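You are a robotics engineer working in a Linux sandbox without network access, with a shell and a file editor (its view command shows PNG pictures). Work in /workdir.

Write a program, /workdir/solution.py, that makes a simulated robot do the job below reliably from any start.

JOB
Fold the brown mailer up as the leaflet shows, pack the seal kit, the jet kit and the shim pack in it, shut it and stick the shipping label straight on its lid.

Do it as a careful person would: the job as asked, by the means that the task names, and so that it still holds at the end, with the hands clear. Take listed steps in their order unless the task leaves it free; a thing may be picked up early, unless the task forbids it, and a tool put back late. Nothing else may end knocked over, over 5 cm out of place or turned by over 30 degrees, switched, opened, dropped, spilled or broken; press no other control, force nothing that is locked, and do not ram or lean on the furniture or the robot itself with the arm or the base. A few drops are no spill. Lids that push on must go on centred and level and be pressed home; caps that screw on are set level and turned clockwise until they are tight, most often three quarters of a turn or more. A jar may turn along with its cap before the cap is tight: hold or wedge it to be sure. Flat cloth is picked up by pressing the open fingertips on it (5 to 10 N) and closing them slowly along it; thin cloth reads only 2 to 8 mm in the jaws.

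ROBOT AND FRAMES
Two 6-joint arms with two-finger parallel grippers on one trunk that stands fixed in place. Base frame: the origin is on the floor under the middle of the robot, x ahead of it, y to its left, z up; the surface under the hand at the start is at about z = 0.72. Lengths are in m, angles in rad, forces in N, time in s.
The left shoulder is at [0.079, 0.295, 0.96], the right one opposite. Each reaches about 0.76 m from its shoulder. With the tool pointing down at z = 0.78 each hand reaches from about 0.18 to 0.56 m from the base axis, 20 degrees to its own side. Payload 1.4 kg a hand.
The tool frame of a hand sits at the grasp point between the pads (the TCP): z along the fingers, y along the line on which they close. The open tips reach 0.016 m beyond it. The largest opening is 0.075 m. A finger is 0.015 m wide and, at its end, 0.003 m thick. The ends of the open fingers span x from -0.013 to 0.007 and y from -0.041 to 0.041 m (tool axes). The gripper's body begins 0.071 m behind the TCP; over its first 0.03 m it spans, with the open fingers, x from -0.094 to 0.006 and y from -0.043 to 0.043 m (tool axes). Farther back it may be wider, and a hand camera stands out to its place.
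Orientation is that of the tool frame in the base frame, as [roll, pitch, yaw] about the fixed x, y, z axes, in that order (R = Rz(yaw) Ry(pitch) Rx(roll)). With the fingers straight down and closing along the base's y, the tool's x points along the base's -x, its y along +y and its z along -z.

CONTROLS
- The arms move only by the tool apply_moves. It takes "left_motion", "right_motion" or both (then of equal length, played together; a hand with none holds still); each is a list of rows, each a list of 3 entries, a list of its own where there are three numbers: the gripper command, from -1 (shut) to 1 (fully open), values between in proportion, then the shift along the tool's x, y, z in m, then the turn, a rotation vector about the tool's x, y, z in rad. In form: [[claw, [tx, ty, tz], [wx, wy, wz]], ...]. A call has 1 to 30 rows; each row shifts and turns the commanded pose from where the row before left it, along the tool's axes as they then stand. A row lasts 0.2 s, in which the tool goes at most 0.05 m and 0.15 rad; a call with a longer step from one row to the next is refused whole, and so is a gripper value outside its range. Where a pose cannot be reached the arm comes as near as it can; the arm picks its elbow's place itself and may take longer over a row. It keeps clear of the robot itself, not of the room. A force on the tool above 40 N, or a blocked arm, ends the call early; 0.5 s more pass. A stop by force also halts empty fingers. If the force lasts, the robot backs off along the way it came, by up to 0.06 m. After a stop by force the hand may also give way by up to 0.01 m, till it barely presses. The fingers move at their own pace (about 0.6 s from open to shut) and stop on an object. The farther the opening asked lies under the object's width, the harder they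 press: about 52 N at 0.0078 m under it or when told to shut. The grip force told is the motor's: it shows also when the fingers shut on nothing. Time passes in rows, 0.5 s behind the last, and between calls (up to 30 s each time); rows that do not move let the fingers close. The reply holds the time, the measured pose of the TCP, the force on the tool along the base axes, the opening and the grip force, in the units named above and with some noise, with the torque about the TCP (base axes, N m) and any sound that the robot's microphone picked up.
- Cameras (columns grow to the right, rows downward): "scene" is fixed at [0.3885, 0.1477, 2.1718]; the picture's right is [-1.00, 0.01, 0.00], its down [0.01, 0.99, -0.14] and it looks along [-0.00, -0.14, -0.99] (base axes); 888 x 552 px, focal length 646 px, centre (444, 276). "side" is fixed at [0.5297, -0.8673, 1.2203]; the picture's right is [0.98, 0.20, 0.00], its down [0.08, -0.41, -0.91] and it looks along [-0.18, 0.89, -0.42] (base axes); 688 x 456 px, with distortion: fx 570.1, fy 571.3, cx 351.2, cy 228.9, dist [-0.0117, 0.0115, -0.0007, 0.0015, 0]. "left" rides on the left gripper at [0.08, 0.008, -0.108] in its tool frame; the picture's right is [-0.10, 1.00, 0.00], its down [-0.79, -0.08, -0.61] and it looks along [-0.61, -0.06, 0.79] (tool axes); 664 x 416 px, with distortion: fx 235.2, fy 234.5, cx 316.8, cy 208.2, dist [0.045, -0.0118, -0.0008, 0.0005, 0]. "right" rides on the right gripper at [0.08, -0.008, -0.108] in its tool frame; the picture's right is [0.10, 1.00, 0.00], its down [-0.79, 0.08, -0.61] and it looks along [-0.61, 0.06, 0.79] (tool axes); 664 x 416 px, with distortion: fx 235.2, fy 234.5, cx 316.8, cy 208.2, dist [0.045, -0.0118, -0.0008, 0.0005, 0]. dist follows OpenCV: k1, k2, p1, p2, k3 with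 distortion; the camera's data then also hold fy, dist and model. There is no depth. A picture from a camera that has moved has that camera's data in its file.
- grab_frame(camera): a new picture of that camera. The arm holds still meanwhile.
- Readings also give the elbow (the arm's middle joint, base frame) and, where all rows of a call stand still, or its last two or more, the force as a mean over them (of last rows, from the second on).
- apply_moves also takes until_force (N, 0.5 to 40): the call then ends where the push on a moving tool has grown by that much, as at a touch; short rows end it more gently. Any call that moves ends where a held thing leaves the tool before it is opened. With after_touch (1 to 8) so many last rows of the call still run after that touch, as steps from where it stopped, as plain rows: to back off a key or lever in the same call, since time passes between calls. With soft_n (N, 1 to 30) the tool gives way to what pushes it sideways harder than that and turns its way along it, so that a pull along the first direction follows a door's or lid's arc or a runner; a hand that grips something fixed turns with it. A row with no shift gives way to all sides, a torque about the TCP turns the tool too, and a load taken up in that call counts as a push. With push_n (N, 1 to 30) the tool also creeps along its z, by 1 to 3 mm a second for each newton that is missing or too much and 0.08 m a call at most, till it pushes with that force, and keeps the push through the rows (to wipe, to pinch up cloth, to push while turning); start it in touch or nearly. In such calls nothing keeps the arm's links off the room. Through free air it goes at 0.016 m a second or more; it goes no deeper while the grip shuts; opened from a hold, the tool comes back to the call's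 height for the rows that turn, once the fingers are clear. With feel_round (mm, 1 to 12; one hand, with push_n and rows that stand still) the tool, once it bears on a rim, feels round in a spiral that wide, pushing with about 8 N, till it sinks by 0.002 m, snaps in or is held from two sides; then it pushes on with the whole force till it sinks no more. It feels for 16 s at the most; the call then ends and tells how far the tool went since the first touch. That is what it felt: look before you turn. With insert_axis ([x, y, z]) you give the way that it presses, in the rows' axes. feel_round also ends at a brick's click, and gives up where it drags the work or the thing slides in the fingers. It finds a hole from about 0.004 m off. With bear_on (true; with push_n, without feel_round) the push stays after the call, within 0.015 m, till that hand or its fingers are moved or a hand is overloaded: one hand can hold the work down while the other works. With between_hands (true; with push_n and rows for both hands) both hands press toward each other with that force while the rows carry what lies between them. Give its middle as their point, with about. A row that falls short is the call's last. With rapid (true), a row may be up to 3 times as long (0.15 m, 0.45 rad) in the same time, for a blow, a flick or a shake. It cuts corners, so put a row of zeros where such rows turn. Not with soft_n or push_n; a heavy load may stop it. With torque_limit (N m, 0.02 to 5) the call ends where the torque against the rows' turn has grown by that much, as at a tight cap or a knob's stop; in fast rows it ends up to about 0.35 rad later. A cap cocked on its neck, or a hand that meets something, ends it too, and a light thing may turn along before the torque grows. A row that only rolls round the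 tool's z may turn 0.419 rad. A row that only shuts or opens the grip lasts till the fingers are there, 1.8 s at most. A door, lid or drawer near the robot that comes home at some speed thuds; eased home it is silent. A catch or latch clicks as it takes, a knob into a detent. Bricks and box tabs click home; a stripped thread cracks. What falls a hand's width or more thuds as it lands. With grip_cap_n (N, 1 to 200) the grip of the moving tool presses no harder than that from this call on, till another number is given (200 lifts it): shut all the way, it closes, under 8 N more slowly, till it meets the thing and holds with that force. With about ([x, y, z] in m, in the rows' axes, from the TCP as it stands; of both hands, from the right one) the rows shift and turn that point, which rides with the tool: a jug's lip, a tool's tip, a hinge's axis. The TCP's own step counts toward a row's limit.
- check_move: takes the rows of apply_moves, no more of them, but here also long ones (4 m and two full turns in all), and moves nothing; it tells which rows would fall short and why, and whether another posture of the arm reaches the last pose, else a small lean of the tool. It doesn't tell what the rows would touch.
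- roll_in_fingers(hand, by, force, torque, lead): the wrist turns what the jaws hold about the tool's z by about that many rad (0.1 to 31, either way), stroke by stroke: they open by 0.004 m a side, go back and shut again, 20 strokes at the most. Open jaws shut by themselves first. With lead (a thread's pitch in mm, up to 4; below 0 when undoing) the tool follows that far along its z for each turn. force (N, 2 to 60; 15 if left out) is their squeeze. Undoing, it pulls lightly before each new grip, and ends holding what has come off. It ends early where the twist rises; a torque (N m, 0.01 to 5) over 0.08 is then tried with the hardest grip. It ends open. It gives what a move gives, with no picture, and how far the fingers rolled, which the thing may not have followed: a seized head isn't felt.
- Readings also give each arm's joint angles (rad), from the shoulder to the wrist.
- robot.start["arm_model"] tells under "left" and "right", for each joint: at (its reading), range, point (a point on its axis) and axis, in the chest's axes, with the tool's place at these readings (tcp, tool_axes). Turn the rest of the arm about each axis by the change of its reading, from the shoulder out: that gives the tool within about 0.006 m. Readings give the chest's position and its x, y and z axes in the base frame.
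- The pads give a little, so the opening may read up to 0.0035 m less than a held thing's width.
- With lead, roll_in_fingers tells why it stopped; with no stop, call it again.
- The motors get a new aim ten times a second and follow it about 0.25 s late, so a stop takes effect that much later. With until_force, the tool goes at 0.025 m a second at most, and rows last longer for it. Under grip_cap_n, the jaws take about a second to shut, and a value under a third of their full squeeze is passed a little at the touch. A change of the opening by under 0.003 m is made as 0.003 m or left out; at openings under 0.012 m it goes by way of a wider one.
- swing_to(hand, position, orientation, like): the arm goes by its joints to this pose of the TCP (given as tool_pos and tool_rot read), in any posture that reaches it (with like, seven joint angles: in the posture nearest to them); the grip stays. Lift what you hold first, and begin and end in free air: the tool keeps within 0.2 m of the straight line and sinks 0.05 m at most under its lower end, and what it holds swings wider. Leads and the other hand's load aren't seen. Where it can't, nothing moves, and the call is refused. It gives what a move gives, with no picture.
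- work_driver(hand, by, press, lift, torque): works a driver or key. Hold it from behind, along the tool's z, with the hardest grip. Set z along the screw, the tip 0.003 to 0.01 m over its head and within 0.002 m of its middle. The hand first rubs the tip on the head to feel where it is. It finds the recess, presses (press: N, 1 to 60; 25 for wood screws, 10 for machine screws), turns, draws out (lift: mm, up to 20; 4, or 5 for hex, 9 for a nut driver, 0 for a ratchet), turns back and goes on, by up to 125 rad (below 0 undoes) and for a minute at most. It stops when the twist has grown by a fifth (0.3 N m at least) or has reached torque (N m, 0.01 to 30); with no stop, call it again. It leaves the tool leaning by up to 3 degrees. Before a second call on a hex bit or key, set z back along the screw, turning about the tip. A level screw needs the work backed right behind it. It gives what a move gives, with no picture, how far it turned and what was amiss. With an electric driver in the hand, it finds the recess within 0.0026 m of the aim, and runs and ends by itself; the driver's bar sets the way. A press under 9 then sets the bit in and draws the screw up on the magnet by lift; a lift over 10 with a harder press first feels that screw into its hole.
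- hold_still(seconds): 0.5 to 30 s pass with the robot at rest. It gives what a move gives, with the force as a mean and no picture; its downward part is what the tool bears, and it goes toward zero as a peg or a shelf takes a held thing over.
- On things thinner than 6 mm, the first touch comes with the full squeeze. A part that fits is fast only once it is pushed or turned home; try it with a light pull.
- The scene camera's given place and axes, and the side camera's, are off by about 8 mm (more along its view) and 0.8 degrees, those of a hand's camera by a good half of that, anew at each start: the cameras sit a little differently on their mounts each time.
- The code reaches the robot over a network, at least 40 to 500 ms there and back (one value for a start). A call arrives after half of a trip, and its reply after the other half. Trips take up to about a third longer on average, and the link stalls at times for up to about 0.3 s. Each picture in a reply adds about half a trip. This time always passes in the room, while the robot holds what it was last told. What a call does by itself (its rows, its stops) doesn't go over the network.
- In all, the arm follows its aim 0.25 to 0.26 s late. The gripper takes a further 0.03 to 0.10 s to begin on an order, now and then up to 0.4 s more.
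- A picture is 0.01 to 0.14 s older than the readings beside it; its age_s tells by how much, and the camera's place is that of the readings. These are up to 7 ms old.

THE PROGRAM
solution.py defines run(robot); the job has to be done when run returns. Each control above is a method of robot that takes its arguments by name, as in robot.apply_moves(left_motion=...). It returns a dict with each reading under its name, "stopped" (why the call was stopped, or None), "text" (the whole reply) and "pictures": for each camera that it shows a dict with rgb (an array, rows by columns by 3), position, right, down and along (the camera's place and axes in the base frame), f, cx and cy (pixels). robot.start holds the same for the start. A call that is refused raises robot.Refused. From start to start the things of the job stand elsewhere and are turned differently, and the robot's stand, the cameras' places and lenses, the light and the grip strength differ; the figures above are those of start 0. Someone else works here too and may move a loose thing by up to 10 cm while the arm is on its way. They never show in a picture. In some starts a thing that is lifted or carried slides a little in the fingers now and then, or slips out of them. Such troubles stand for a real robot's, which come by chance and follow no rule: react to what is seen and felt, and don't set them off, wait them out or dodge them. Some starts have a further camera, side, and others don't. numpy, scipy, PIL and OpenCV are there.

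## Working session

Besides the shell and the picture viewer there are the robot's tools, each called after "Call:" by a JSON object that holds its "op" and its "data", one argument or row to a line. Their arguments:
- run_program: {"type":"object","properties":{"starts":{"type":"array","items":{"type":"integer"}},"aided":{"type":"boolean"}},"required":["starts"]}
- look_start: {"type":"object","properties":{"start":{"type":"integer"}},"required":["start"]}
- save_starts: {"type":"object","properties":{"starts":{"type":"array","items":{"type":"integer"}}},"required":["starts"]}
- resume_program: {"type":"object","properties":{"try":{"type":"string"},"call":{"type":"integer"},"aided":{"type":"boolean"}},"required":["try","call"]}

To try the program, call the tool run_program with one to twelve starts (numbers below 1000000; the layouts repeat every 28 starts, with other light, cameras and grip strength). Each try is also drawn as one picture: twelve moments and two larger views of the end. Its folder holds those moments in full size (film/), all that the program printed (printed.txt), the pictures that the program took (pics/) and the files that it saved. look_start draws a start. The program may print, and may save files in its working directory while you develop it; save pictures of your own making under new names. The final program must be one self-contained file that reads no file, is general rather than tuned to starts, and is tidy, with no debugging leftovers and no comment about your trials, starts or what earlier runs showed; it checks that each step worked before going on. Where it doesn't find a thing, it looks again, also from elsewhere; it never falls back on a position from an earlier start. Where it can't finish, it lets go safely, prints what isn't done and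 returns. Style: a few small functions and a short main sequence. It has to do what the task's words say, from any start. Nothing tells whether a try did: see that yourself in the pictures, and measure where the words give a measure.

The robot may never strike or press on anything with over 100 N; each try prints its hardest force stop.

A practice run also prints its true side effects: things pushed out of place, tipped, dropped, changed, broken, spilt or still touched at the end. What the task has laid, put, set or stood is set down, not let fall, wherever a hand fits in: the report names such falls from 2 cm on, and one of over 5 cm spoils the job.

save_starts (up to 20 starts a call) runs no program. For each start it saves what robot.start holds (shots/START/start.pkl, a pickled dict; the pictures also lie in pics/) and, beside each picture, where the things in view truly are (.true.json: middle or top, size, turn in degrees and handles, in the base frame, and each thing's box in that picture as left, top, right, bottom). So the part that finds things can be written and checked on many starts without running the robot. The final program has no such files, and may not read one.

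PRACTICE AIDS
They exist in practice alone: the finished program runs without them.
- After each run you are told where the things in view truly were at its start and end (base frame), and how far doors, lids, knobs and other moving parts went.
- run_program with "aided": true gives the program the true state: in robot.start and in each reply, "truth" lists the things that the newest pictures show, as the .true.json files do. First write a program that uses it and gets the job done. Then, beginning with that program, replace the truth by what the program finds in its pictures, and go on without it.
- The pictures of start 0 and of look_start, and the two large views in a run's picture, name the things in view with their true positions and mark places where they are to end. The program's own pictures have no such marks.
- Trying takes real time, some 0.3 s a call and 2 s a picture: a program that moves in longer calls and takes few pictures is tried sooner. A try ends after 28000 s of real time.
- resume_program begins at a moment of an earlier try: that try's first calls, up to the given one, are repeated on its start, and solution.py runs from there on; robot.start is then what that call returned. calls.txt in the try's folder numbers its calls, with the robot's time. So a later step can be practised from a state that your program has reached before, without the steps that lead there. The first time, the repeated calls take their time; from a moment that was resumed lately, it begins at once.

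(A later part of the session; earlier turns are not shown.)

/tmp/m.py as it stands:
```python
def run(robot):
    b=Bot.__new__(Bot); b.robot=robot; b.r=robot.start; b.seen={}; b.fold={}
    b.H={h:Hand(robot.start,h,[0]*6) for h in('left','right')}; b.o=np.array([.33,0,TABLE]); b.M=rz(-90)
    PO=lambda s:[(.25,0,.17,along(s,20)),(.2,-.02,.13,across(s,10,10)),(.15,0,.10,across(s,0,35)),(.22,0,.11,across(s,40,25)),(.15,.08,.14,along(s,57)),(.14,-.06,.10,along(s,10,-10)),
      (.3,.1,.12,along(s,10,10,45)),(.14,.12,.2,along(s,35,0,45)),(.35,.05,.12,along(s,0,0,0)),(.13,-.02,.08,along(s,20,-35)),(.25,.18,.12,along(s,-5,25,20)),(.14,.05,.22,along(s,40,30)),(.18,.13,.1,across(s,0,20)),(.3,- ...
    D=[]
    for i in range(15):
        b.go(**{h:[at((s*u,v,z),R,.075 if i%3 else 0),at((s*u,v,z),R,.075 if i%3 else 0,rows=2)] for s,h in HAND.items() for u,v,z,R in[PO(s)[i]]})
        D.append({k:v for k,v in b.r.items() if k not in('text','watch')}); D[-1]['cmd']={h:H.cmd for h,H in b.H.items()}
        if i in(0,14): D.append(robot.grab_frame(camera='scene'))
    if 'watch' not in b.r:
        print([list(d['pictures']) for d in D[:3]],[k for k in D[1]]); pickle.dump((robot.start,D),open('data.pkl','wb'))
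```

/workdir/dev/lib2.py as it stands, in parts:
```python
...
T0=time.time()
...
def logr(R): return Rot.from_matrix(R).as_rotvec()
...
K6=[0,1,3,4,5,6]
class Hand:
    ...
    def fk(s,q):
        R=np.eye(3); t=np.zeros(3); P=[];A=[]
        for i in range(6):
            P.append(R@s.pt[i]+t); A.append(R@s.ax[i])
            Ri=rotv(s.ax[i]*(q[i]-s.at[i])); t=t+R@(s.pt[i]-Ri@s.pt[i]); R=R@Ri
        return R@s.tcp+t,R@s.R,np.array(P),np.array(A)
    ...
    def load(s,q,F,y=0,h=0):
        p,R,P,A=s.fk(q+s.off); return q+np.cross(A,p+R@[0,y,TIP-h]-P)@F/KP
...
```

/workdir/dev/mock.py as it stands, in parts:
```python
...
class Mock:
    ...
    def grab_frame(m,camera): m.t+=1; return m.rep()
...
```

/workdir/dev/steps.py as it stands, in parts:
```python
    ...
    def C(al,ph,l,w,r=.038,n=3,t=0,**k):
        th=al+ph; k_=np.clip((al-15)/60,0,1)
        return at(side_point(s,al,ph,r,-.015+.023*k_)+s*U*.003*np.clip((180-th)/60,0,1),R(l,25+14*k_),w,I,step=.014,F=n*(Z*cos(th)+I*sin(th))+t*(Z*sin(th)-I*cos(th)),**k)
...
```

Call:
{"op": "run_program", "data": {
  "starts": [24,13,6,20,23,1],
  "aided": true
}}

```text
start 24: the program ran to its end; ended at 42 s after 17 calls; force stops 0; side effects: none; picture: runs/071_start24/film.png
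truly, at the start (base frame, m): brown mailer middle [0.377, -0.019, 0.721], turned -99.0 degrees; seal kit middle [0.435, 0.419, 0.74], turned -98.0 degrees; brown mailer inside top [0.381, -0.02, 0.723], turned -99.0 degrees; jet kit middle [0.593, 0.397, 0.74], turned -98.0 degrees; shim pack middle [0.514, 0.408, 0.74], turned -98.0 degrees; shipping label middle [0.529, -0.328, 0.795], turned -68.0 degrees; label feeder middle [0.564, -0.314, 0.757], turned -68.0 degrees; brown mailer right inner wall middle [0.344, -0.233, 0.721], turned to 0.0 degrees (shut 90.0, open 0.0); brown mailer right wall top middle [0.35, -0.195, 0.721], turned to 0.0 degrees (shut 90.0, open 0.0); brown mailer right outer wall middle [0.356, -0.157, 0.721], turned to 0.0 degrees (shut 90.0, open 0.0); brown mailer right back ear middle [0.452, -0.16, 0.721], turned to 0.0 degrees (shut 90.0, open 0.0); brown mailer right lid wing middle [0.55, -0.166, 0.721], turned to 0.0 degrees (shut 90.0, open 0.0); brown mailer right front ear middle [0.263, -0.131, 0.721], turned to -0.0 degrees (shut 90.0, open 0.0); parts order board middle [0.512, 0.398, 0.734], turned 172.0 degrees; brown mailer left inner wall middle [0.41, 0.194, 0.721], turned to 0.0 degrees (shut 90.0, open 0.0)
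truly, at the end (base frame, m): brown mailer middle [0.377, -0.019, 0.721], turned -99.0 degrees; seal kit middle [0.435, 0.419, 0.74], turned -98.0 degrees; brown mailer inside top [0.381, -0.02, 0.723], turned -99.0 degrees; jet kit middle [0.593, 0.397, 0.74], turned -98.0 degrees; shim pack middle [0.514, 0.408, 0.74], turned -98.0 degrees; shipping label middle [0.529, -0.328, 0.795], turned -68.0 degrees; brown mailer right inner wall middle [0.344, -0.233, 0.721], turned to 0.0 degrees (shut 90.0, open 0.0); brown mailer right wall top middle [0.35, -0.195, 0.721], turned to 0.0 degrees (shut 90.0, open 0.0); brown mailer right outer wall middle [0.356, -0.157, 0.721], turned to 0.0 degrees (shut 90.0, open 0.0); brown mailer left inner wall middle [0.41, 0.194, 0.721], turned to 0.0 degrees (shut 90.0, open 0.0); brown mailer left wall top middle [0.405, 0.156, 0.721], turned to 0.0 degrees (shut 90.0, open 0.0); brown mailer left front ear middle [0.302, 0.121, 0.721], turned to -0.0 degrees (shut 90.0, open 0.0); brown mailer right front ear middle [0.263, -0.131, 0.721], turned to -0.0 degrees (shut 90.0, open 0.0); brown mailer right back ear middle [0.452, -0.16, 0.721], turned to 0.0 degrees (shut 90.0, open 0.0); brown mailer left outer wall middle [0.399, 0.118, 0.721], turned to 0.0 degrees (shut 90.0, open 0.0); label feeder middle [0.564, -0.314, 0.757], turned -68.0 degrees
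truly, parts that move: brown mailer right inner wall turns from 90 (shut) to 0 (open) degrees: 0 at the start, 0 to 0 on the way, 0 at the end; brown mailer right wall top turns from 90 (shut) to 0 (open) degrees: 0 at the start, 0 to 0 on the way, 0 at the end; brown mailer right outer wall turns from 90 (shut) to 0 (open) degrees: 0 at the start, 0 to 0 on the way, 0 at the end; brown mailer right back ear turns from 90 (shut) to 0 (open) degrees: 0 at the start, 0 to 0 on the way, 0 at the end; brown mailer right lid wing turns from 90 (shut) to 0 (open) degrees: 0 at the start, 0 to 0 on the way, 0 at the end; brown mailer right front ear turns from 90 (shut) to 0 (open) degrees: -0 at the start, -0 to -0 on the way, -0 at the end; brown mailer left inner wall turns from 90 (shut) to 0 (open) degrees: 0 at the start, 0 to 0 on the way, 0 at the end; brown mailer left wall top turns from 90 (shut) to 0 (open) degrees: 0 at the start, 0 to 0 on the way, 0 at the end
[[], ['scene'], []] ['stopped', 'text', 'taken', 'truth', 'pictures']

start 13: the program ran to its end; ended at 42 s after 17 calls; force stops 0; side effects: none; picture: runs/071_start13/film.png
truly, at the start (base frame, m): brown mailer middle [0.332, 0.057, 0.721], turned -73.0 degrees; seal kit middle [0.541, 0.374, 0.74], turned 94.0 degrees; brown mailer inside top [0.336, 0.058, 0.723], turned -73.0 degrees; jet kit middle [0.381, 0.364, 0.74], turned 94.0 degrees; shim pack middle [0.461, 0.369, 0.74], turned 94.0 degrees; shipping label middle [0.431, -0.324, 0.795], turned -87.0 degrees; brown mailer front wall middle [0.239, 0.029, 0.721], turned to 0.0 degrees (shut 90.0, open 0.0); brown mailer right front ear middle [0.277, -0.093, 0.721], turned to -0.0 degrees (shut 90.0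, open 0.0); brown mailer right outer wall middle [0.372, -0.076, 0.721], turned to 0.0 degrees (shut 90.0, open 0.0); brown mailer left inner wall middle [0.27, 0.264, 0.721], turned to 0.0 degrees (shut 90.0, open 0.0); parts order board middle [0.46, 0.379, 0.734], turned 4.0 degrees; brown mailer right wall top middle [0.383, -0.114, 0.721], turned to 0.0 degrees (shut 90.0, open 0.0); brown mailer left wall top middle [0.281, 0.227, 0.721], turned to 0.0 degrees (shut 90.0, open 0.0); brown mailer left front ear middle [0.203, 0.152, 0.721], turned to -0.0 degrees (shut 90.0, open 0.0); brown mailer back wall middle [0.425, 0.085, 0.721], turned to -0.0 degrees (shut 90.0, open 0.0); brown mailer left back ear middle [0.387, 0.206, 0.721], turned to 0.0 degrees (shut 90.0, open 0.0)
truly, at the end (base frame, m): brown mailer middle [0.332, 0.057, 0.721], turned -73.0 degrees; seal kit middle [0.541, 0.374, 0.74], turned 94.0 degrees; brown mailer inside top [0.336, 0.058, 0.723], turned -73.0 degrees; jet kit middle [0.381, 0.364, 0.74], turned 94.0 degrees; shim pack middle [0.461, 0.369, 0.74], turned 94.0 degrees; shipping label middle [0.431, -0.324, 0.795], turned -87.0 degrees; brown mailer left wall top middle [0.281, 0.227, 0.721], turned to 0.0 degrees (shut 90.0, open 0.0); brown mailer left inner wall middle [0.27, 0.264, 0.721], turned to 0.0 degrees (shut 90.0, open 0.0); brown mailer left outer wall middle [0.292, 0.19, 0.721], turned to 0.0 degrees (shut 90.0, open 0.0); brown mailer left back ear middle [0.387, 0.206, 0.721], turned to 0.0 degrees (shut 90.0, open 0.0); label feeder middle [0.469, -0.322, 0.757], turned -87.0 degrees; brown mailer right inner wall middle [0.394, -0.15, 0.721], turned to 0.0 degrees (shut 90.0, open 0.0); brown mailer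 right wall top middle [0.383, -0.114, 0.721], turned to 0.0 degrees (shut 90.0, open 0.0); brown mailer left lid wing middle [0.482, 0.226, 0.721], turned to 0.0 degrees (shut 90.0, open 0.0); brown mailer left front ear middle [0.203, 0.152, 0.721], turned to -0.0 degrees (shut 90.0, open 0.0); brown mailer right front ear middle [0.277, -0.093, 0.721], turned to -0.0 degrees (shut 90.0, open 0.0)
truly, parts that move: brown mailer front wall turns from 90 (shut) to 0 (open) degrees: 0 at the start, 0 to 0 on the way, 0 at the end; brown mailer right front ear turns from 90 (shut) to 0 (open) degrees: -0 at the start, -0 to -0 on the way, -0 at the end; brown mailer right outer wall turns from 90 (shut) to 0 (open) degrees: 0 at the start, 0 to 0 on the way, 0 at the end; brown mailer left inner wall turns from 90 (shut) to 0 (open) degrees: 0 at the start, 0 to 0 on the way, 0 at the end; brown mailer right wall top turns from 90 (shut) to 0 (open) degrees: 0 at the start, 0 to 0 on the way, 0 at the end; brown mailer left wall top turns from 90 (shut) to 0 (open) degrees: 0 at the start, 0 to 0 on the way, 0 at the end; brown mailer left front ear turns from 90 (shut) to 0 (open) degrees: -0 at the start, -0 to -0 on the way, -0 at the end; brown mailer back wall turns from 90 (shut) to 0 (open) degrees: -0 at the start, -0 to -0 on the way, -0 at the end
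[[], ['scene'], []] ['stopped', 'text', 'taken', 'truth', 'pictures']

start 6: the program ran to its end; ended at 41 s after 17 calls; force stops 0; side effects: none; picture: runs/071_start6/film.png
truly, at the start (base frame, m): brown mailer middle [0.364, -0.076, 0.721], turned -72.0 degrees; seal kit middle [0.432, 0.356, 0.74], turned -56.0 degrees; brown mailer inside top [0.367, -0.075, 0.723], turned -72.0 degrees; jet kit middle [0.566, 0.445, 0.74], turned -56.0 degrees; shim pack middle [0.499, 0.401, 0.74], turned -56.0 degrees; shipping label middle [0.505, -0.31, 0.795], turned -103.0 degrees; brown mailer front wall middle [0.272, -0.106, 0.721], turned to 0.0 degrees (shut 90.0, open 0.0); brown mailer back wall middle [0.456, -0.045, 0.721], turned to -0.0 degrees (shut 90.0, open 0.0); brown mailer left front ear middle [0.233, 0.016, 0.721], turned to -0.0 degrees (shut 90.0, open 0.0); brown mailer right front ear middle [0.313, -0.227, 0.721], turned to -0.0 degrees (shut 90.0, open 0.0); brown mailer left outer wall middle [0.32, 0.056, 0.721], turned to 0.0 degrees (shut 90.0, open 0.0); brown mailer right outer wall middle [0.407, -0.208, 0.721], turned to 0.0 degrees (shut 90.0, open 0.0); brown mailer left wall top middle [0.308, 0.093, 0.721], turned to 0.0 degrees (shut 90.0, open 0.0); brown mailer right wall top middle [0.419, -0.245, 0.721], turned to 0.0 degrees (shut 90.0, open 0.0); brown mailer left back ear middle [0.415, 0.075, 0.721], turned to 0.0 degrees (shut 90.0, open 0.0); brown mailer right back ear middle [0.494, -0.167, 0.721], turned to 0.0 degrees (shut 90.0, open 0.0)
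truly, at the end (base frame, m): brown mailer middle [0.364, -0.076, 0.721], turned -72.0 degrees; seal kit middle [0.432, 0.356, 0.74], turned -56.0 degrees; brown mailer inside top [0.367, -0.075, 0.723], turned -72.0 degrees; jet kit middle [0.566, 0.445, 0.74], turned -56.0 degrees; shim pack middle [0.499, 0.401, 0.74], turned -56.0 degrees; shipping label middle [0.505, -0.31, 0.795], turned -103.0 degrees; brown mailer right front ear middle [0.313, -0.227, 0.721], turned to -0.0 degrees (shut 90.0, open 0.0); brown mailer right wall top middle [0.419, -0.245, 0.721], turned to 0.0 degrees (shut 90.0, open 0.0); brown mailer right outer wall middle [0.407, -0.208, 0.721], turned to 0.0 degrees (shut 90.0, open 0.0); brown mailer right inner wall middle [0.431, -0.281, 0.721], turned to 0.0 degrees (shut 90.0, open 0.0); brown mailer left inner wall middle [0.296, 0.13, 0.721], turned to 0.0 degrees (shut 90.0, open 0.0); brown mailer front wall middle [0.272, -0.106, 0.721], turned to 0.0 degrees (shut 90.0, open 0.0); brown mailer left wall top middle [0.308, 0.093, 0.721], turned to 0.0 degrees (shut 90.0, open 0.0); brown mailer right back ear middle [0.494, -0.167, 0.721], turned to 0.0 degrees (shut 90.0, open 0.0); label feeder middle [0.542, -0.319, 0.757], turned -103.0 degrees; brown mailer left back ear middle [0.415, 0.075, 0.721], turned to 0.0 degrees (shut 90.0, open 0.0)
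truly, parts that move: brown mailer front wall turns from 90 (shut) to 0 (open) degrees: 0 at the start, 0 to 0 on the way, 0 at the end; brown mailer back wall turns from 90 (shut) to 0 (open) degrees: -0 at the start, -0 to -0 on the way, -0 at the end; brown mailer left front ear turns from 90 (shut) to 0 (open) degrees: -0 at the start, -0 to -0 on the way, -0 at the end; brown mailer right front ear turns from 90 (shut) to 0 (open) degrees: -0 at the start, -0 to -0 on the way, -0 at the end; brown mailer left outer wall turns from 90 (shut) to 0 (open) degrees: 0 at the start, 0 to 0 on the way, 0 at the end; brown mailer right outer wall turns from 90 (shut) to 0 (open) degrees: 0 at the start, 0 to 0 on the way, 0 at the end; brown mailer left wall top turns from 90 (shut) to 0 (open) degrees: 0 at the start, 0 to 0 on the way, 0 at the end; brown mailer right wall top turns from 90 (shut) to 0 (open) degrees: 0 at the start, 0 to 0 on the way, 0 at the end
[[], ['scene'], []] ['stopped', 'text', 'taken', 'truth', 'pictures']

start 20: the program ran to its end; ended at 41 s after 17 calls; force stops 0; side effects: none; picture: runs/071_start20/film.png
truly, at the start (base frame, m): brown mailer middle [0.307, -0.126, 0.721], turned -91.0 degrees; seal kit middle [0.515, 0.381, 0.74], turned 171.0 degrees; brown mailer inside top [0.311, -0.126, 0.723], turned -91.0 degrees; jet kit middle [0.489, 0.224, 0.74], turned 171.0 degrees; shim pack middle [0.502, 0.303, 0.74], turned 171.0 degrees; shipping label middle [0.499, -0.444, 0.795], turned -72.0 degrees; brown mailer back wall middle [0.404, -0.129, 0.721], turned to -0.0 degrees (shut 90.0, open 0.0); brown mailer front wall middle [0.21, -0.124, 0.721], turned to 0.0 degrees (shut 90.0, open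 0.0); brown mailer left outer wall middle [0.311, 0.013, 0.721], turned to 0.0 degrees (shut 90.0, open 0.0); brown mailer left back ear middle [0.406, -0.001, 0.721], turned to 0.0 degrees (shut 90.0, open 0.0); brown mailer left front ear middle [0.215, 0.004, 0.721], turned to 0.0 degrees (shut 90.0, open 0.0); brown mailer left wall top middle [0.311, 0.052, 0.721], turned to 0.0 degrees (shut 90.0, open 0.0); brown mailer right outer wall middle [0.304, -0.265, 0.721], turned to 0.0 degrees (shut 90.0, open 0.0); brown mailer right back ear middle [0.4, -0.256, 0.721], turned to 0.0 degrees (shut 90.0, open 0.0); brown mailer right front ear middle [0.208, -0.251, 0.721], turned to 0.0 degrees (shut 90.0, open 0.0); brown mailer lid middle [0.499, -0.131, 0.721], turned to -0.0 degrees (shut 90.0, open 0.0)
truly, at the end (base frame, m): brown mailer middle [0.307, -0.126, 0.721], turned -91.0 degrees; seal kit middle [0.515, 0.381, 0.74], turned 171.0 degrees; brown mailer inside top [0.311, -0.126, 0.723], turned -91.0 degrees; jet kit middle [0.489, 0.224, 0.74], turned 171.0 degrees; shim pack middle [0.502, 0.303, 0.74], turned 171.0 degrees; shipping label middle [0.499, -0.444, 0.795], turned -72.0 degrees; brown mailer right outer wall middle [0.304, -0.265, 0.721], turned to 0.0 degrees (shut 90.0, open 0.0); brown mailer right wall top middle [0.303, -0.304, 0.721], turned to 0.0 degrees (shut 90.0, open 0.0); brown mailer right back ear middle [0.4, -0.256, 0.721], turned to 0.0 degrees (shut 90.0, open 0.0); brown mailer right inner wall middle [0.302, -0.342, 0.721], turned to 0.0 degrees (shut 90.0, open 0.0); brown mailer right front ear middle [0.208, -0.251, 0.721], turned to 0.0 degrees (shut 90.0, open 0.0); brown mailer back wall middle [0.404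, -0.129, 0.721], turned to -0.0 degrees (shut 90.0, open 0.0); parts order board middle [0.492, 0.304, 0.734], turned 81.0 degrees; brown mailer right lid wing middle [0.497, -0.25, 0.721], turned to 0.0 degrees (shut 90.0, open 0.0); brown mailer left inner wall middle [0.312, 0.09, 0.721], turned to 0.0 degrees (shut 90.0, open 0.0); brown mailer front wall middle [0.21, -0.124, 0.721], turned to 0.0 degrees (shut 90.0, open 0.0)
truly, parts that move: brown mailer back wall turns from 90 (shut) to 0 (open) degrees: -0 at the start, -0 to -0 on the way, -0 at the end; brown mailer front wall turns from 90 (shut) to 0 (open) degrees: 0 at the start, 0 to 0 on the way, 0 at the end; brown mailer left outer wall turns from 90 (shut) to 0 (open) degrees: 0 at the start, 0 to 0 on the way, 0 at the end; brown mailer left back ear turns from 90 (shut) to 0 (open) degrees: 0 at the start, 0 to 0 on the way, 0 at the end; brown mailer left front ear turns from 90 (shut) to 0 (open) degrees: 0 at the start, 0 to 0 on the way, 0 at the end; brown mailer left wall top turns from 90 (shut) to 0 (open) degrees: 0 at the start, 0 to 0 on the way, 0 at the end; brown mailer right outer wall turns from 90 (shut) to 0 (open) degrees: 0 at the start, 0 to 0 on the way, 0 at the end; brown mailer right back ear turns from 90 (shut) to 0 (open) degrees: 0 at the start, 0 to 0 on the way, 0 at the end
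[[], ['scene'], []] ['stopped', 'text', 'taken', 'truth', 'pictures']

start 23: the program ran to its end; ended at 41 s after 17 calls; force stops 0; side effects: none; picture: runs/071_start23/film.png
truly, at the start (base frame, m): brown mailer middle [0.308, -0.122, 0.721], turned -122.0 degrees; seal kit middle [0.404, 0.297, 0.74], turned -140.0 degrees; brown mailer inside top [0.312, -0.124, 0.723], turned -122.0 degrees; jet kit middle [0.508, 0.175, 0.74], turned -140.0 degrees; shim pack middle [0.456, 0.236, 0.74], turned -140.0 degrees; shipping label middle [0.407, -0.502, 0.795], turned -70.0 degrees; brown mailer front wall middle [0.226, -0.071, 0.721], turned to 0.0 degrees (shut 90.0, open 0.0); brown mailer back wall middle [0.391, -0.173, 0.721], turned to -0.0 degrees (shut 90.0, open 0.0); brown mailer right outer wall middle [0.235, -0.241, 0.721], turned to 0.0 degrees (shut 90.0, open 0.0); brown mailer right front ear middle [0.16, -0.181, 0.721], turned to -0.0 degrees (shut 90.0, open 0.0); brown mailer right back ear middle [0.322, -0.281, 0.721], turned to 0.0 degrees (shut 90.0, open 0.0); brown mailer left outer wall middle [0.381, -0.004, 0.721], turned to 0.0 degrees (shut 90.0, open 0.0); brown mailer right wall top middle [0.215, -0.274, 0.721], turned to 0.0 degrees (shut 90.0, open 0.0); brown mailer left front ear middle [0.294, 0.037, 0.721], turned to -0.0 degrees (shut 90.0, open 0.0); brown mailer left back ear middle [0.457, -0.064, 0.721], turned to 0.0 degrees (shut 90.0, open 0.0); brown mailer left wall top middle [0.402, 0.029, 0.721], turned to 0.0 degrees (shut 90.0, open 0.0)
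truly, at the end (base frame, m): brown mailer middle [0.308, -0.122, 0.721], turned -122.0 degrees; seal kit middle [0.404, 0.297, 0.74], turned -140.0 degrees; brown mailer inside top [0.312, -0.124, 0.723], turned -122.0 degrees; jet kit middle [0.508, 0.175, 0.74], turned -140.0 degrees; shim pack middle [0.456, 0.236, 0.74], turned -140.0 degrees; shipping label middle [0.407, -0.502, 0.795], turned -70.0 degrees; brown mailer right back ear middle [0.322, -0.281, 0.721], turned to 0.0 degrees (shut 90.0, open 0.0); brown mailer right outer wall middle [0.235, -0.241, 0.721], turned to 0.0 degrees (shut 90.0, open 0.0); parts order board middle [0.449, 0.229, 0.734], turned 130.0 degrees; brown mailer back wall middle [0.391, -0.173, 0.721], turned to -0.0 degrees (shut 90.0, open 0.0); brown mailer right lid wing middle [0.41, -0.325, 0.721], turned to 0.0 degrees (shut 90.0, open 0.0); brown mailer right wall top middle [0.215, -0.274, 0.721], turned to 0.0 degrees (shut 90.0, open 0.0); brown mailer right inner wall middle [0.195, -0.306, 0.721], turned to 0.0 degrees (shut 90.0, open 0.0); brown mailer lid middle [0.472, -0.223, 0.721], turned to -0.0 degrees (shut 90.0, open 0.0); brown mailer right front ear middle [0.16, -0.181, 0.721], turned to -0.0 degrees (shut 90.0, open 0.0); brown mailer front wall middle [0.226, -0.071, 0.721], turned to 0.0 degrees (shut 90.0, open 0.0)
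truly, parts that move: brown mailer front wall turns from 90 (shut) to 0 (open) degrees: 0 at the start, 0 to 0 on the way, 0 at the end; brown mailer back wall turns from 90 (shut) to 0 (open) degrees: -0 at the start, -0 to -0 on the way, -0 at the end; brown mailer right outer wall turns from 90 (shut) to 0 (open) degrees: 0 at the start, 0 to 0 on the way, 0 at the end; brown mailer right front ear turns from 90 (shut) to 0 (open) degrees: -0 at the start, -0 to -0 on the way, -0 at the end; brown mailer right back ear turns from 90 (shut) to 0 (open) degrees: 0 at the start, 0 to 0 on the way, 0 at the end; brown mailer left outer wall turns from 90 (shut) to 0 (open) degrees: 0 at the start, 0 to 0 on the way, 0 at the end; brown mailer right wall top turns from 90 (shut) to 0 (open) degrees: 0 at the start, 0 to 0 on the way, 0 at the end; brown mailer left front ear turns from 90 (shut) to 0 (open) degrees: -0 at the start, -0 to -0 on the way, -0 at the end
[[], ['scene'], []] ['stopped', 'text', 'taken', 'truth', 'pictures']

start 1: the program ran to its end; ended at 41 s after 17 calls; force stops 0; side effects: none; picture: runs/071_start1/film.png
truly, at the start (base frame, m): brown mailer middle [0.358, 0.066, 0.721], turned -83.0 degrees; seal kit middle [0.661, 0.403, 0.74], turned 82.0 degrees; brown mailer inside top [0.361, 0.067, 0.723], turned -83.0 degrees; jet kit middle [0.502, 0.425, 0.74], turned 82.0 degrees; shim pack middle [0.582, 0.414, 0.74], turned 82.0 degrees; shipping label middle [0.553, -0.318, 0.795], turned -59.0 degrees; brown mailer right front ear middle [0.277, -0.072, 0.721], turned to 0.0 degrees (shut 90.0, open 0.0); brown mailer front wall middle [0.261, 0.055, 0.721], turned to 0.0 degrees (shut 90.0, open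 0.0); brown mailer right outer wall middle [0.373, -0.072, 0.721], turned to 0.0 degrees (shut 90.0, open 0.0); brown mailer right wall top middle [0.378, -0.111, 0.721], turned to 0.0 degrees (shut 90.0, open 0.0); brown mailer right inner wall middle [0.382, -0.149, 0.721], turned to 0.0 degrees (shut 90.0, open 0.0); brown mailer right back ear middle [0.467, -0.05, 0.721], turned to 0.0 degrees (shut 90.0, open 0.0); brown mailer left front ear middle [0.248, 0.182, 0.721], turned to 0.0 degrees (shut 90.0, open 0.0); brown mailer back wall middle [0.454, 0.077, 0.721], turned to -0.0 degrees (shut 90.0, open 0.0); brown mailer left outer wall middle [0.342, 0.204, 0.721], turned to 0.0 degrees (shut 90.0, open 0.0); brown mailer left wall top middle [0.337, 0.243, 0.721], turned to 0.0 degrees (shut 90.0, open 0.0)
truly, at the end (base frame, m): brown mailer middle [0.358, 0.066, 0.721], turned -83.0 degrees; seal kit middle [0.661, 0.403, 0.74], turned 82.0 degrees; brown mailer inside top [0.361, 0.067, 0.723], turned -83.0 degrees; jet kit middle [0.502, 0.425, 0.74], turned 82.0 degrees; shim pack middle [0.582, 0.414, 0.74], turned 82.0 degrees; shipping label middle [0.553, -0.318, 0.795], turned -59.0 degrees; brown mailer left wall top middle [0.337, 0.243, 0.721], turned to 0.0 degrees (shut 90.0, open 0.0); brown mailer left inner wall middle [0.333, 0.281, 0.721], turned to 0.0 degrees (shut 90.0, open 0.0); brown mailer left outer wall middle [0.342, 0.204, 0.721], turned to 0.0 degrees (shut 90.0, open 0.0); brown mailer left front ear middle [0.248, 0.182, 0.721], turned to 0.0 degrees (shut 90.0, open 0.0); brown mailer right inner wall middle [0.382, -0.149, 0.721], turned to 0.0 degrees (shut 90.0, open 0.0); brown mailer left back ear middle [0.438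, 0.204, 0.721], turned to 0.0 degrees (shut 90.0, open 0.0); brown mailer right wall top middle [0.378, -0.111, 0.721], turned to 0.0 degrees (shut 90.0, open 0.0); brown mailer right outer wall middle [0.373, -0.072, 0.721], turned to 0.0 degrees (shut 90.0, open 0.0); brown mailer right front ear middle [0.277, -0.072, 0.721], turned to 0.0 degrees (shut 90.0, open 0.0); brown mailer front wall middle [0.261, 0.055, 0.721], turned to 0.0 degrees (shut 90.0, open 0.0)
truly, parts that move: brown mailer right front ear turns from 90 (shut) to 0 (open) degrees: 0 at the start, 0 to 0 on the way, 0 at the end; brown mailer front wall turns from 90 (shut) to 0 (open) degrees: 0 at the start, 0 to 0 on the way, 0 at the end; brown mailer right outer wall turns from 90 (shut) to 0 (open) degrees: 0 at the start, 0 to 0 on the way, 0 at the end; brown mailer right wall top turns from 90 (shut) to 0 (open) degrees: 0 at the start, 0 to 0 on the way, 0 at the end; brown mailer right inner wall turns from 90 (shut) to 0 (open) degrees: 0 at the start, 0 to 0 on the way, 0 at the end; brown mailer right back ear turns from 90 (shut) to 0 (open) degrees: 0 at the start, 0 to 0 on the way, 0 at the end; brown mailer left front ear turns from 90 (shut) to 0 (open) degrees: 0 at the start, 0 to 0 on the way, 0 at the end; brown mailer back wall turns from 90 (shut) to 0 (open) degrees: -0 at the start, -0 to -0 on the way, -0 at the end
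[[], ['scene'], []] ['stopped', 'text', 'taken', 'truth', 'pictures']
```

```bash
cd /workdir && python3 - <<'E'
s=open('/tmp/m.py').read()
s=s.replace("        if i in(0,14): D.append(robot.grab_frame(camera='scene'))","        if 'watch' not in b.r: D[-1]['pictures']={c:robot.grab_frame(camera=c)['pictures'][c] for c in['left','right']+['scene']*(i in(0,14))}")
s=s.replace("print([list(d['pictures']) for d in D[:3]],[k for k in D[1]]); ","print(time.time()-T0); ")
open('/tmp/m.py','w').write(s)
E
dev/mk < /tmp/m.py
```

```text
mock time 44 calls 15
```

Call:
{"op": "run_program", "data": {
  "starts": [24,13,6],
  "aided": true
}}

```text
start 24: the program ran to its end; ended at 49 s after 47 calls; force stops 0; side effects: none; picture: runs/072_start24/film.png
truly, at the start (base frame, m): brown mailer middle [0.377, -0.019, 0.721], turned -99.0 degrees; seal kit middle [0.435, 0.419, 0.74], turned -98.0 degrees; brown mailer inside top [0.381, -0.02, 0.723], turned -99.0 degrees; jet kit middle [0.593, 0.397, 0.74], turned -98.0 degrees; shim pack middle [0.514, 0.408, 0.74], turned -98.0 degrees; shipping label middle [0.529, -0.328, 0.795], turned -68.0 degrees; label feeder middle [0.564, -0.314, 0.757], turned -68.0 degrees; brown mailer right inner wall middle [0.344, -0.233, 0.721], turned to 0.0 degrees (shut 90.0, open 0.0); brown mailer right wall top middle [0.35, -0.195, 0.721], turned to 0.0 degrees (shut 90.0, open 0.0); brown mailer right outer wall middle [0.356, -0.157, 0.721], turned to 0.0 degrees (shut 90.0, open 0.0); brown mailer right back ear middle [0.452, -0.16, 0.721], turned to 0.0 degrees (shut 90.0, open 0.0); brown mailer right lid wing middle [0.55, -0.166, 0.721], turned to 0.0 degrees (shut 90.0, open 0.0); brown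 mailer right front ear middle [0.263, -0.131, 0.721], turned to -0.0 degrees (shut 90.0, open 0.0); parts order board middle [0.512, 0.398, 0.734], turned 172.0 degrees; brown mailer left inner wall middle [0.41, 0.194, 0.721], turned to 0.0 degrees (shut 90.0, open 0.0)
truly, at the end (base frame, m): brown mailer middle [0.377, -0.019, 0.721], turned -99.0 degrees; seal kit middle [0.435, 0.419, 0.74], turned -98.0 degrees; brown mailer inside top [0.381, -0.02, 0.723], turned -99.0 degrees; jet kit middle [0.593, 0.397, 0.74], turned -98.0 degrees; shim pack middle [0.514, 0.408, 0.74], turned -98.0 degrees; shipping label middle [0.529, -0.328, 0.795], turned -68.0 degrees; brown mailer right inner wall middle [0.344, -0.233, 0.721], turned to 0.0 degrees (shut 90.0, open 0.0); brown mailer right wall top middle [0.35, -0.195, 0.721], turned to 0.0 degrees (shut 90.0, open 0.0); brown mailer right outer wall middle [0.356, -0.157, 0.721], turned to 0.0 degrees (shut 90.0, open 0.0); brown mailer left inner wall middle [0.41, 0.194, 0.721], turned to 0.0 degrees (shut 90.0, open 0.0); brown mailer left wall top middle [0.405, 0.156, 0.721], turned to 0.0 degrees (shut 90.0, open 0.0); brown mailer left front ear middle [0.302, 0.121, 0.721], turned to -0.0 degrees (shut 90.0, open 0.0); brown mailer right front ear middle [0.263, -0.131, 0.721], turned to -0.0 degrees (shut 90.0, open 0.0); brown mailer right back ear middle [0.452, -0.16, 0.721], turned to 0.0 degrees (shut 90.0, open 0.0); brown mailer left outer wall middle [0.399, 0.118, 0.721], turned to 0.0 degrees (shut 90.0, open 0.0); label feeder middle [0.564, -0.314, 0.757], turned -68.0 degrees
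truly, parts that move: brown mailer right inner wall turns from 90 (shut) to 0 (open) degrees: 0 at the start, 0 to 0 on the way, 0 at the end; brown mailer right wall top turns from 90 (shut) to 0 (open) degrees: 0 at the start, 0 to 0 on the way, 0 at the end; brown mailer right outer wall turns from 90 (shut) to 0 (open) degrees: 0 at the start, 0 to 0 on the way, 0 at the end; brown mailer right back ear turns from 90 (shut) to 0 (open) degrees: 0 at the start, 0 to 0 on the way, 0 at the end; brown mailer right lid wing turns from 90 (shut) to 0 (open) degrees: 0 at the start, 0 to 0 on the way, 0 at the end; brown mailer right front ear turns from 90 (shut) to 0 (open) degrees: -0 at the start, -0 to -0 on the way, -0 at the end; brown mailer left inner wall turns from 90 (shut) to 0 (open) degrees: 0 at the start, 0 to 0 on the way, 0 at the end; brown mailer left wall top turns from 90 (shut) to 0 (open) degrees: 0 at the start, 0 to 0 on the way, 0 at the end
74.02828574180603

start 13: the program ran to its end; ended at 49 s after 47 calls; force stops 0; side effects: none; picture: runs/072_start13/film.png
truly, at the start (base frame, m): brown mailer middle [0.332, 0.057, 0.721], turned -73.0 degrees; seal kit middle [0.541, 0.374, 0.74], turned 94.0 degrees; brown mailer inside top [0.336, 0.058, 0.723], turned -73.0 degrees; jet kit middle [0.381, 0.364, 0.74], turned 94.0 degrees; shim pack middle [0.461, 0.369, 0.74], turned 94.0 degrees; shipping label middle [0.431, -0.324, 0.795], turned -87.0 degrees; brown mailer front wall middle [0.239, 0.029, 0.721], turned to 0.0 degrees (shut 90.0, open 0.0); brown mailer right front ear middle [0.277, -0.093, 0.721], turned to -0.0 degrees (shut 90.0, open 0.0); brown mailer right outer wall middle [0.372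, -0.076, 0.721], turned to 0.0 degrees (shut 90.0, open 0.0); brown mailer left inner wall middle [0.27, 0.264, 0.721], turned to 0.0 degrees (shut 90.0, open 0.0); parts order board middle [0.46, 0.379, 0.734], turned 4.0 degrees; brown mailer right wall top middle [0.383, -0.114, 0.721], turned to 0.0 degrees (shut 90.0, open 0.0); brown mailer left wall top middle [0.281, 0.227, 0.721], turned to 0.0 degrees (shut 90.0, open 0.0); brown mailer left front ear middle [0.203, 0.152, 0.721], turned to -0.0 degrees (shut 90.0, open 0.0); brown mailer back wall middle [0.425, 0.085, 0.721], turned to -0.0 degrees (shut 90.0, open 0.0); brown mailer left back ear middle [0.387, 0.206, 0.721], turned to 0.0 degrees (shut 90.0, open 0.0)
truly, at the end (base frame, m): brown mailer middle [0.332, 0.057, 0.721], turned -73.0 degrees; seal kit middle [0.541, 0.374, 0.74], turned 94.0 degrees; brown mailer inside top [0.336, 0.058, 0.723], turned -73.0 degrees; jet kit middle [0.381, 0.364, 0.74], turned 94.0 degrees; shim pack middle [0.461, 0.369, 0.74], turned 94.0 degrees; shipping label middle [0.431, -0.324, 0.795], turned -87.0 degrees; brown mailer left wall top middle [0.281, 0.227, 0.721], turned to 0.0 degrees (shut 90.0, open 0.0); brown mailer left inner wall middle [0.27, 0.264, 0.721], turned to 0.0 degrees (shut 90.0, open 0.0); brown mailer left outer wall middle [0.292, 0.19, 0.721], turned to 0.0 degrees (shut 90.0, open 0.0); brown mailer left back ear middle [0.387, 0.206, 0.721], turned to 0.0 degrees (shut 90.0, open 0.0); label feeder middle [0.469, -0.322, 0.757], turned -87.0 degrees; brown mailer right inner wall middle [0.394, -0.15, 0.721], turned to 0.0 degrees (shut 90.0, open 0.0); brown mailer right wall top middle [0.383, -0.114, 0.721], turned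 to 0.0 degrees (shut 90.0, open 0.0); brown mailer left lid wing middle [0.482, 0.226, 0.721], turned to 0.0 degrees (shut 90.0, open 0.0); brown mailer left front ear middle [0.203, 0.152, 0.721], turned to -0.0 degrees (shut 90.0, open 0.0); brown mailer right front ear middle [0.277, -0.093, 0.721], turned to -0.0 degrees (shut 90.0, open 0.0)
truly, parts that move: brown mailer front wall turns from 90 (shut) to 0 (open) degrees: 0 at the start, 0 to 0 on the way, 0 at the end; brown mailer right front ear turns from 90 (shut) to 0 (open) degrees: -0 at the start, -0 to -0 on the way, -0 at the end; brown mailer right outer wall turns from 90 (shut) to 0 (open) degrees: 0 at the start, 0 to 0 on the way, 0 at the end; brown mailer left inner wall turns from 90 (shut) to 0 (open) degrees: 0 at the start, 0 to 0 on the way, 0 at the end; brown mailer right wall top turns from 90 (shut) to 0 (open) degrees: 0 at the start, 0 to 0 on the way, 0 at the end; brown mailer left wall top turns from 90 (shut) to 0 (open) degrees: 0 at the start, 0 to 0 on the way, 0 at the end; brown mailer left front ear turns from 90 (shut) to 0 (open) degrees: -0 at the start, -0 to -0 on the way, -0 at the end; brown mailer back wall turns from 90 (shut) to 0 (open) degrees: -0 at the start, -0 to -0 on the way, -0 at the end
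77.9827470779419

start 6: the program ran to its end; ended at 43 s after 47 calls; force stops 0; side effects: none; picture: runs/072_start6/film.png
truly, at the start (base frame, m): brown mailer middle [0.364, -0.076, 0.721], turned -72.0 degrees; seal kit middle [0.432, 0.356, 0.74], turned -56.0 degrees; brown mailer inside top [0.367, -0.075, 0.723], turned -72.0 degrees; jet kit middle [0.566, 0.445, 0.74], turned -56.0 degrees; shim pack middle [0.499, 0.401, 0.74], turned -56.0 degrees; shipping label middle [0.505, -0.31, 0.795], turned -103.0 degrees; brown mailer front wall middle [0.272, -0.106, 0.721], turned to 0.0 degrees (shut 90.0, open 0.0); brown mailer back wall middle [0.456, -0.045, 0.721], turned to -0.0 degrees (shut 90.0, open 0.0); brown mailer left front ear middle [0.233, 0.016, 0.721], turned to -0.0 degrees (shut 90.0, open 0.0); brown mailer right front ear middle [0.313, -0.227, 0.721], turned to -0.0 degrees (shut 90.0, open 0.0); brown mailer left outer wall middle [0.32, 0.056, 0.721], turned to 0.0 degrees (shut 90.0, open 0.0); brown mailer right outer wall middle [0.407, -0.208, 0.721], turned to 0.0 degrees (shut 90.0, open 0.0); brown mailer left wall top middle [0.308, 0.093, 0.721], turned to 0.0 degrees (shut 90.0, open 0.0); brown mailer right wall top middle [0.419, -0.245, 0.721], turned to 0.0 degrees (shut 90.0, open 0.0); brown mailer left back ear middle [0.415, 0.075, 0.721], turned to 0.0 degrees (shut 90.0, open 0.0); brown mailer right back ear middle [0.494, -0.167, 0.721], turned to 0.0 degrees (shut 90.0, open 0.0)
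truly, at the end (base frame, m): brown mailer middle [0.364, -0.076, 0.721], turned -72.0 degrees; seal kit middle [0.432, 0.356, 0.74], turned -56.0 degrees; brown mailer inside top [0.367, -0.075, 0.723], turned -72.0 degrees; jet kit middle [0.566, 0.445, 0.74], turned -56.0 degrees; shim pack middle [0.499, 0.401, 0.74], turned -56.0 degrees; shipping label middle [0.505, -0.31, 0.795], turned -103.0 degrees; brown mailer right front ear middle [0.313, -0.227, 0.721], turned to -0.0 degrees (shut 90.0, open 0.0); brown mailer right wall top middle [0.419, -0.245, 0.721], turned to 0.0 degrees (shut 90.0, open 0.0); brown mailer right outer wall middle [0.407, -0.208, 0.721], turned to 0.0 degrees (shut 90.0, open 0.0); brown mailer right inner wall middle [0.431, -0.281, 0.721], turned to 0.0 degrees (shut 90.0, open 0.0); brown mailer left inner wall middle [0.296, 0.13, 0.721], turned to 0.0 degrees (shut 90.0, open 0.0); brown mailer front wall middle [0.272, -0.106, 0.721], turned to 0.0 degrees (shut 90.0, open 0.0); brown mailer left wall top middle [0.308, 0.093, 0.721], turned to 0.0 degrees (shut 90.0, open 0.0); brown mailer right back ear middle [0.494, -0.167, 0.721], turned to 0.0 degrees (shut 90.0, open 0.0); label feeder middle [0.542, -0.319, 0.757], turned -103.0 degrees; brown mailer left back ear middle [0.415, 0.075, 0.721], turned to 0.0 degrees (shut 90.0, open 0.0)
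truly, parts that move: brown mailer front wall turns from 90 (shut) to 0 (open) degrees: 0 at the start, 0 to 0 on the way, 0 at the end; brown mailer back wall turns from 90 (shut) to 0 (open) degrees: -0 at the start, -0 to -0 on the way, -0 at the end; brown mailer left front ear turns from 90 (shut) to 0 (open) degrees: -0 at the start, -0 to -0 on the way, -0 at the end; brown mailer right front ear turns from 90 (shut) to 0 (open) degrees: -0 at the start, -0 to -0 on the way, -0 at the end; brown mailer left outer wall turns from 90 (shut) to 0 (open) degrees: 0 at the start, 0 to 0 on the way, 0 at the end; brown mailer right outer wall turns from 90 (shut) to 0 (open) degrees: 0 at the start, 0 to 0 on the way, 0 at the end; brown mailer left wall top turns from 90 (shut) to 0 (open) degrees: 0 at the start, 0 to 0 on the way, 0 at the end; brown mailer right wall top turns from 90 (shut) to 0 (open) degrees: 0 at the start, 0 to 0 on the way, 0 at the end
72.77356290817261
```

```bash
cd /workdir && python3 - <<'E'
import sys; sys.path[:0]=['tmp','dev']
from lib2 import *
ims=[]
for s in(24,13,6):
    st,D=pickle.load(open(f'runs/072_start{s}/data.pkl','rb'))
    for h in('left','right'):
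        H=Hand(st,h,[0]*6); E=[];C=[]
        for d in D:
            p,R=H.fk(np.array(d[h+'_joint angles'])[K6])[:2]; R1=Rot.from_euler('xyz',d[h+'_tool_rot']).as_matrix()
            E.append(np.r_[(p-d[h+'_tool_pos'])*1000,np.degrees(logr(R@R1.T))]); c=d['pictures'][h]
            C.append(np.r_[R1.T@(c['position']-d[h+'_tool_pos'])*1000,R1.T@c['along'],np.degrees(np.array(d[h+'_joint angles'])[K6]-d['cmd'][h])])
        E=np.array(E); print(s,h,'fk-read',E.mean(0).round(1),E.std(0).round(1),'cam',np.mean(C,0)[:6].round(3),np.std(C,0)[:3].round(2),'q-cmd',np.mean(C,0)[6:].round(1),np.std(C,0)[6:].round(1))
    print(st['arm_model']['left']['point'][1:],st['arm_model']['left']['tcp'],st['left_tool_pos'])
    if s==13: ims=[d['pictures']['right']['rgb'][...,::-1] for d in D]
cv2.imwrite('tmp/o.png',cv2.resize(np.vstack([np.hstack(ims[i:i+5]) for i in(0,5,10)]),None,fx=.45,fy=.45,interpolation=cv2.INTER_AREA))
E
```

```text
24 left fk-read [-0.  -0.1 -0.  -0.   0.  -0. ] [0.3 0.2 0.2 0.  0.1 0.1] cam [  79.759    8.052 -107.04    -0.609   -0.058    0.791] [0.27 0.42 0.21] q-cmd [ 0.  -0.1 -0.   0.1  0.  -0.1] [0.2 0.2 0.3 0.3 0.2 0.4]
24 right fk-read [ 0.  -0.1  0.1 -0.  -0.  -0. ] [0.3 0.2 0.2 0.  0.1 0.1] cam [  79.617   -8.081 -107.518   -0.609    0.061    0.791] [0.23 0.32 0.18] q-cmd [-0.  -0.2  0.3 -0.1 -0.1  0. ] [0.2 0.3 0.4 0.4 0.2 0.3]
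[[0.0738, 0.3144, 0.0], [0.0738, 0.3144, 0.0], [0.0848, 0.3259, 0.2635], [0.2591, 0.508, 0.2546], [0.287, 0.5372, 0.1811], [0.2597, 0.5092, 0.1453]] [0.2159, 0.511, 0.0143] [0.2159, 0.5109, 0.9744]
13 left fk-read [ 0.1 -0.1 -0.2 -0.   0.  -0. ] [0.3 0.3 0.2 0.  0.1 0.1] cam [  80.112    8.232 -107.051   -0.609   -0.06     0.791] [0.19 0.37 0.22] q-cmd [-0.1 -0.2  0.1  0.1 -0.1 -0. ] [0.2 0.3 0.3 0.2 0.2 0.3]
13 right fk-read [ 0.1 -0.1 -0.1  0.   0.  -0. ] [0.3 0.2 0.3 0.1 0.1 0. ] cam [  79.7     -7.681 -107.547   -0.61     0.059    0.79 ] [0.34 0.3  0.25] q-cmd [-0.  -0.1  0.1  0.  -0.1 -0.1] [0.3 0.2 0.3 0.2 0.2 0.2]
[[0.0798, 0.3026, 0.0], [0.0798, 0.3026, 0.0], [0.1324, 0.3094, 0.2586], [0.3816, 0.3419, 0.2367], [0.4205, 0.3471, 0.1626], [0.3812, 0.3421, 0.1274]] [0.3367, 0.3429, -0.0034] [0.3368, 0.3429, 0.9565]
6 left fk-read [ 0.1 -0.   0.   0.   0.   0. ] [0.2 0.2 0.2 0.  0.  0.1] cam [  80.291    7.712 -107.272   -0.609   -0.06     0.791] [0.21 0.34 0.17] q-cmd [-0. -0. -0. -0.  0.  0.] [0.2 0.3 0.4 0.3 0.2 0.3]
6 right fk-read [ 0.1  0.1  0.1  0.  -0.   0. ] [0.2 0.3 0.2 0.  0.1 0.1] cam [  80.292   -7.672 -107.725   -0.609    0.058    0.791] [0.15 0.31 0.24] q-cmd [ 0.1 -0.2  0.   0.1  0.   0. ] [0.2 0.3 0.3 0.3 0.3 0.3]
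[[0.0744, 0.3139, 0.0], [0.0744, 0.3139, 0.0], [0.0879, 0.3271, 0.2633], [0.2686, 0.5029, 0.2544], [0.2974, 0.5309, 0.1808], [0.269, 0.504, 0.1451]] [0.2244, 0.5064, 0.0144] [0.2242, 0.5064, 0.9745]
```

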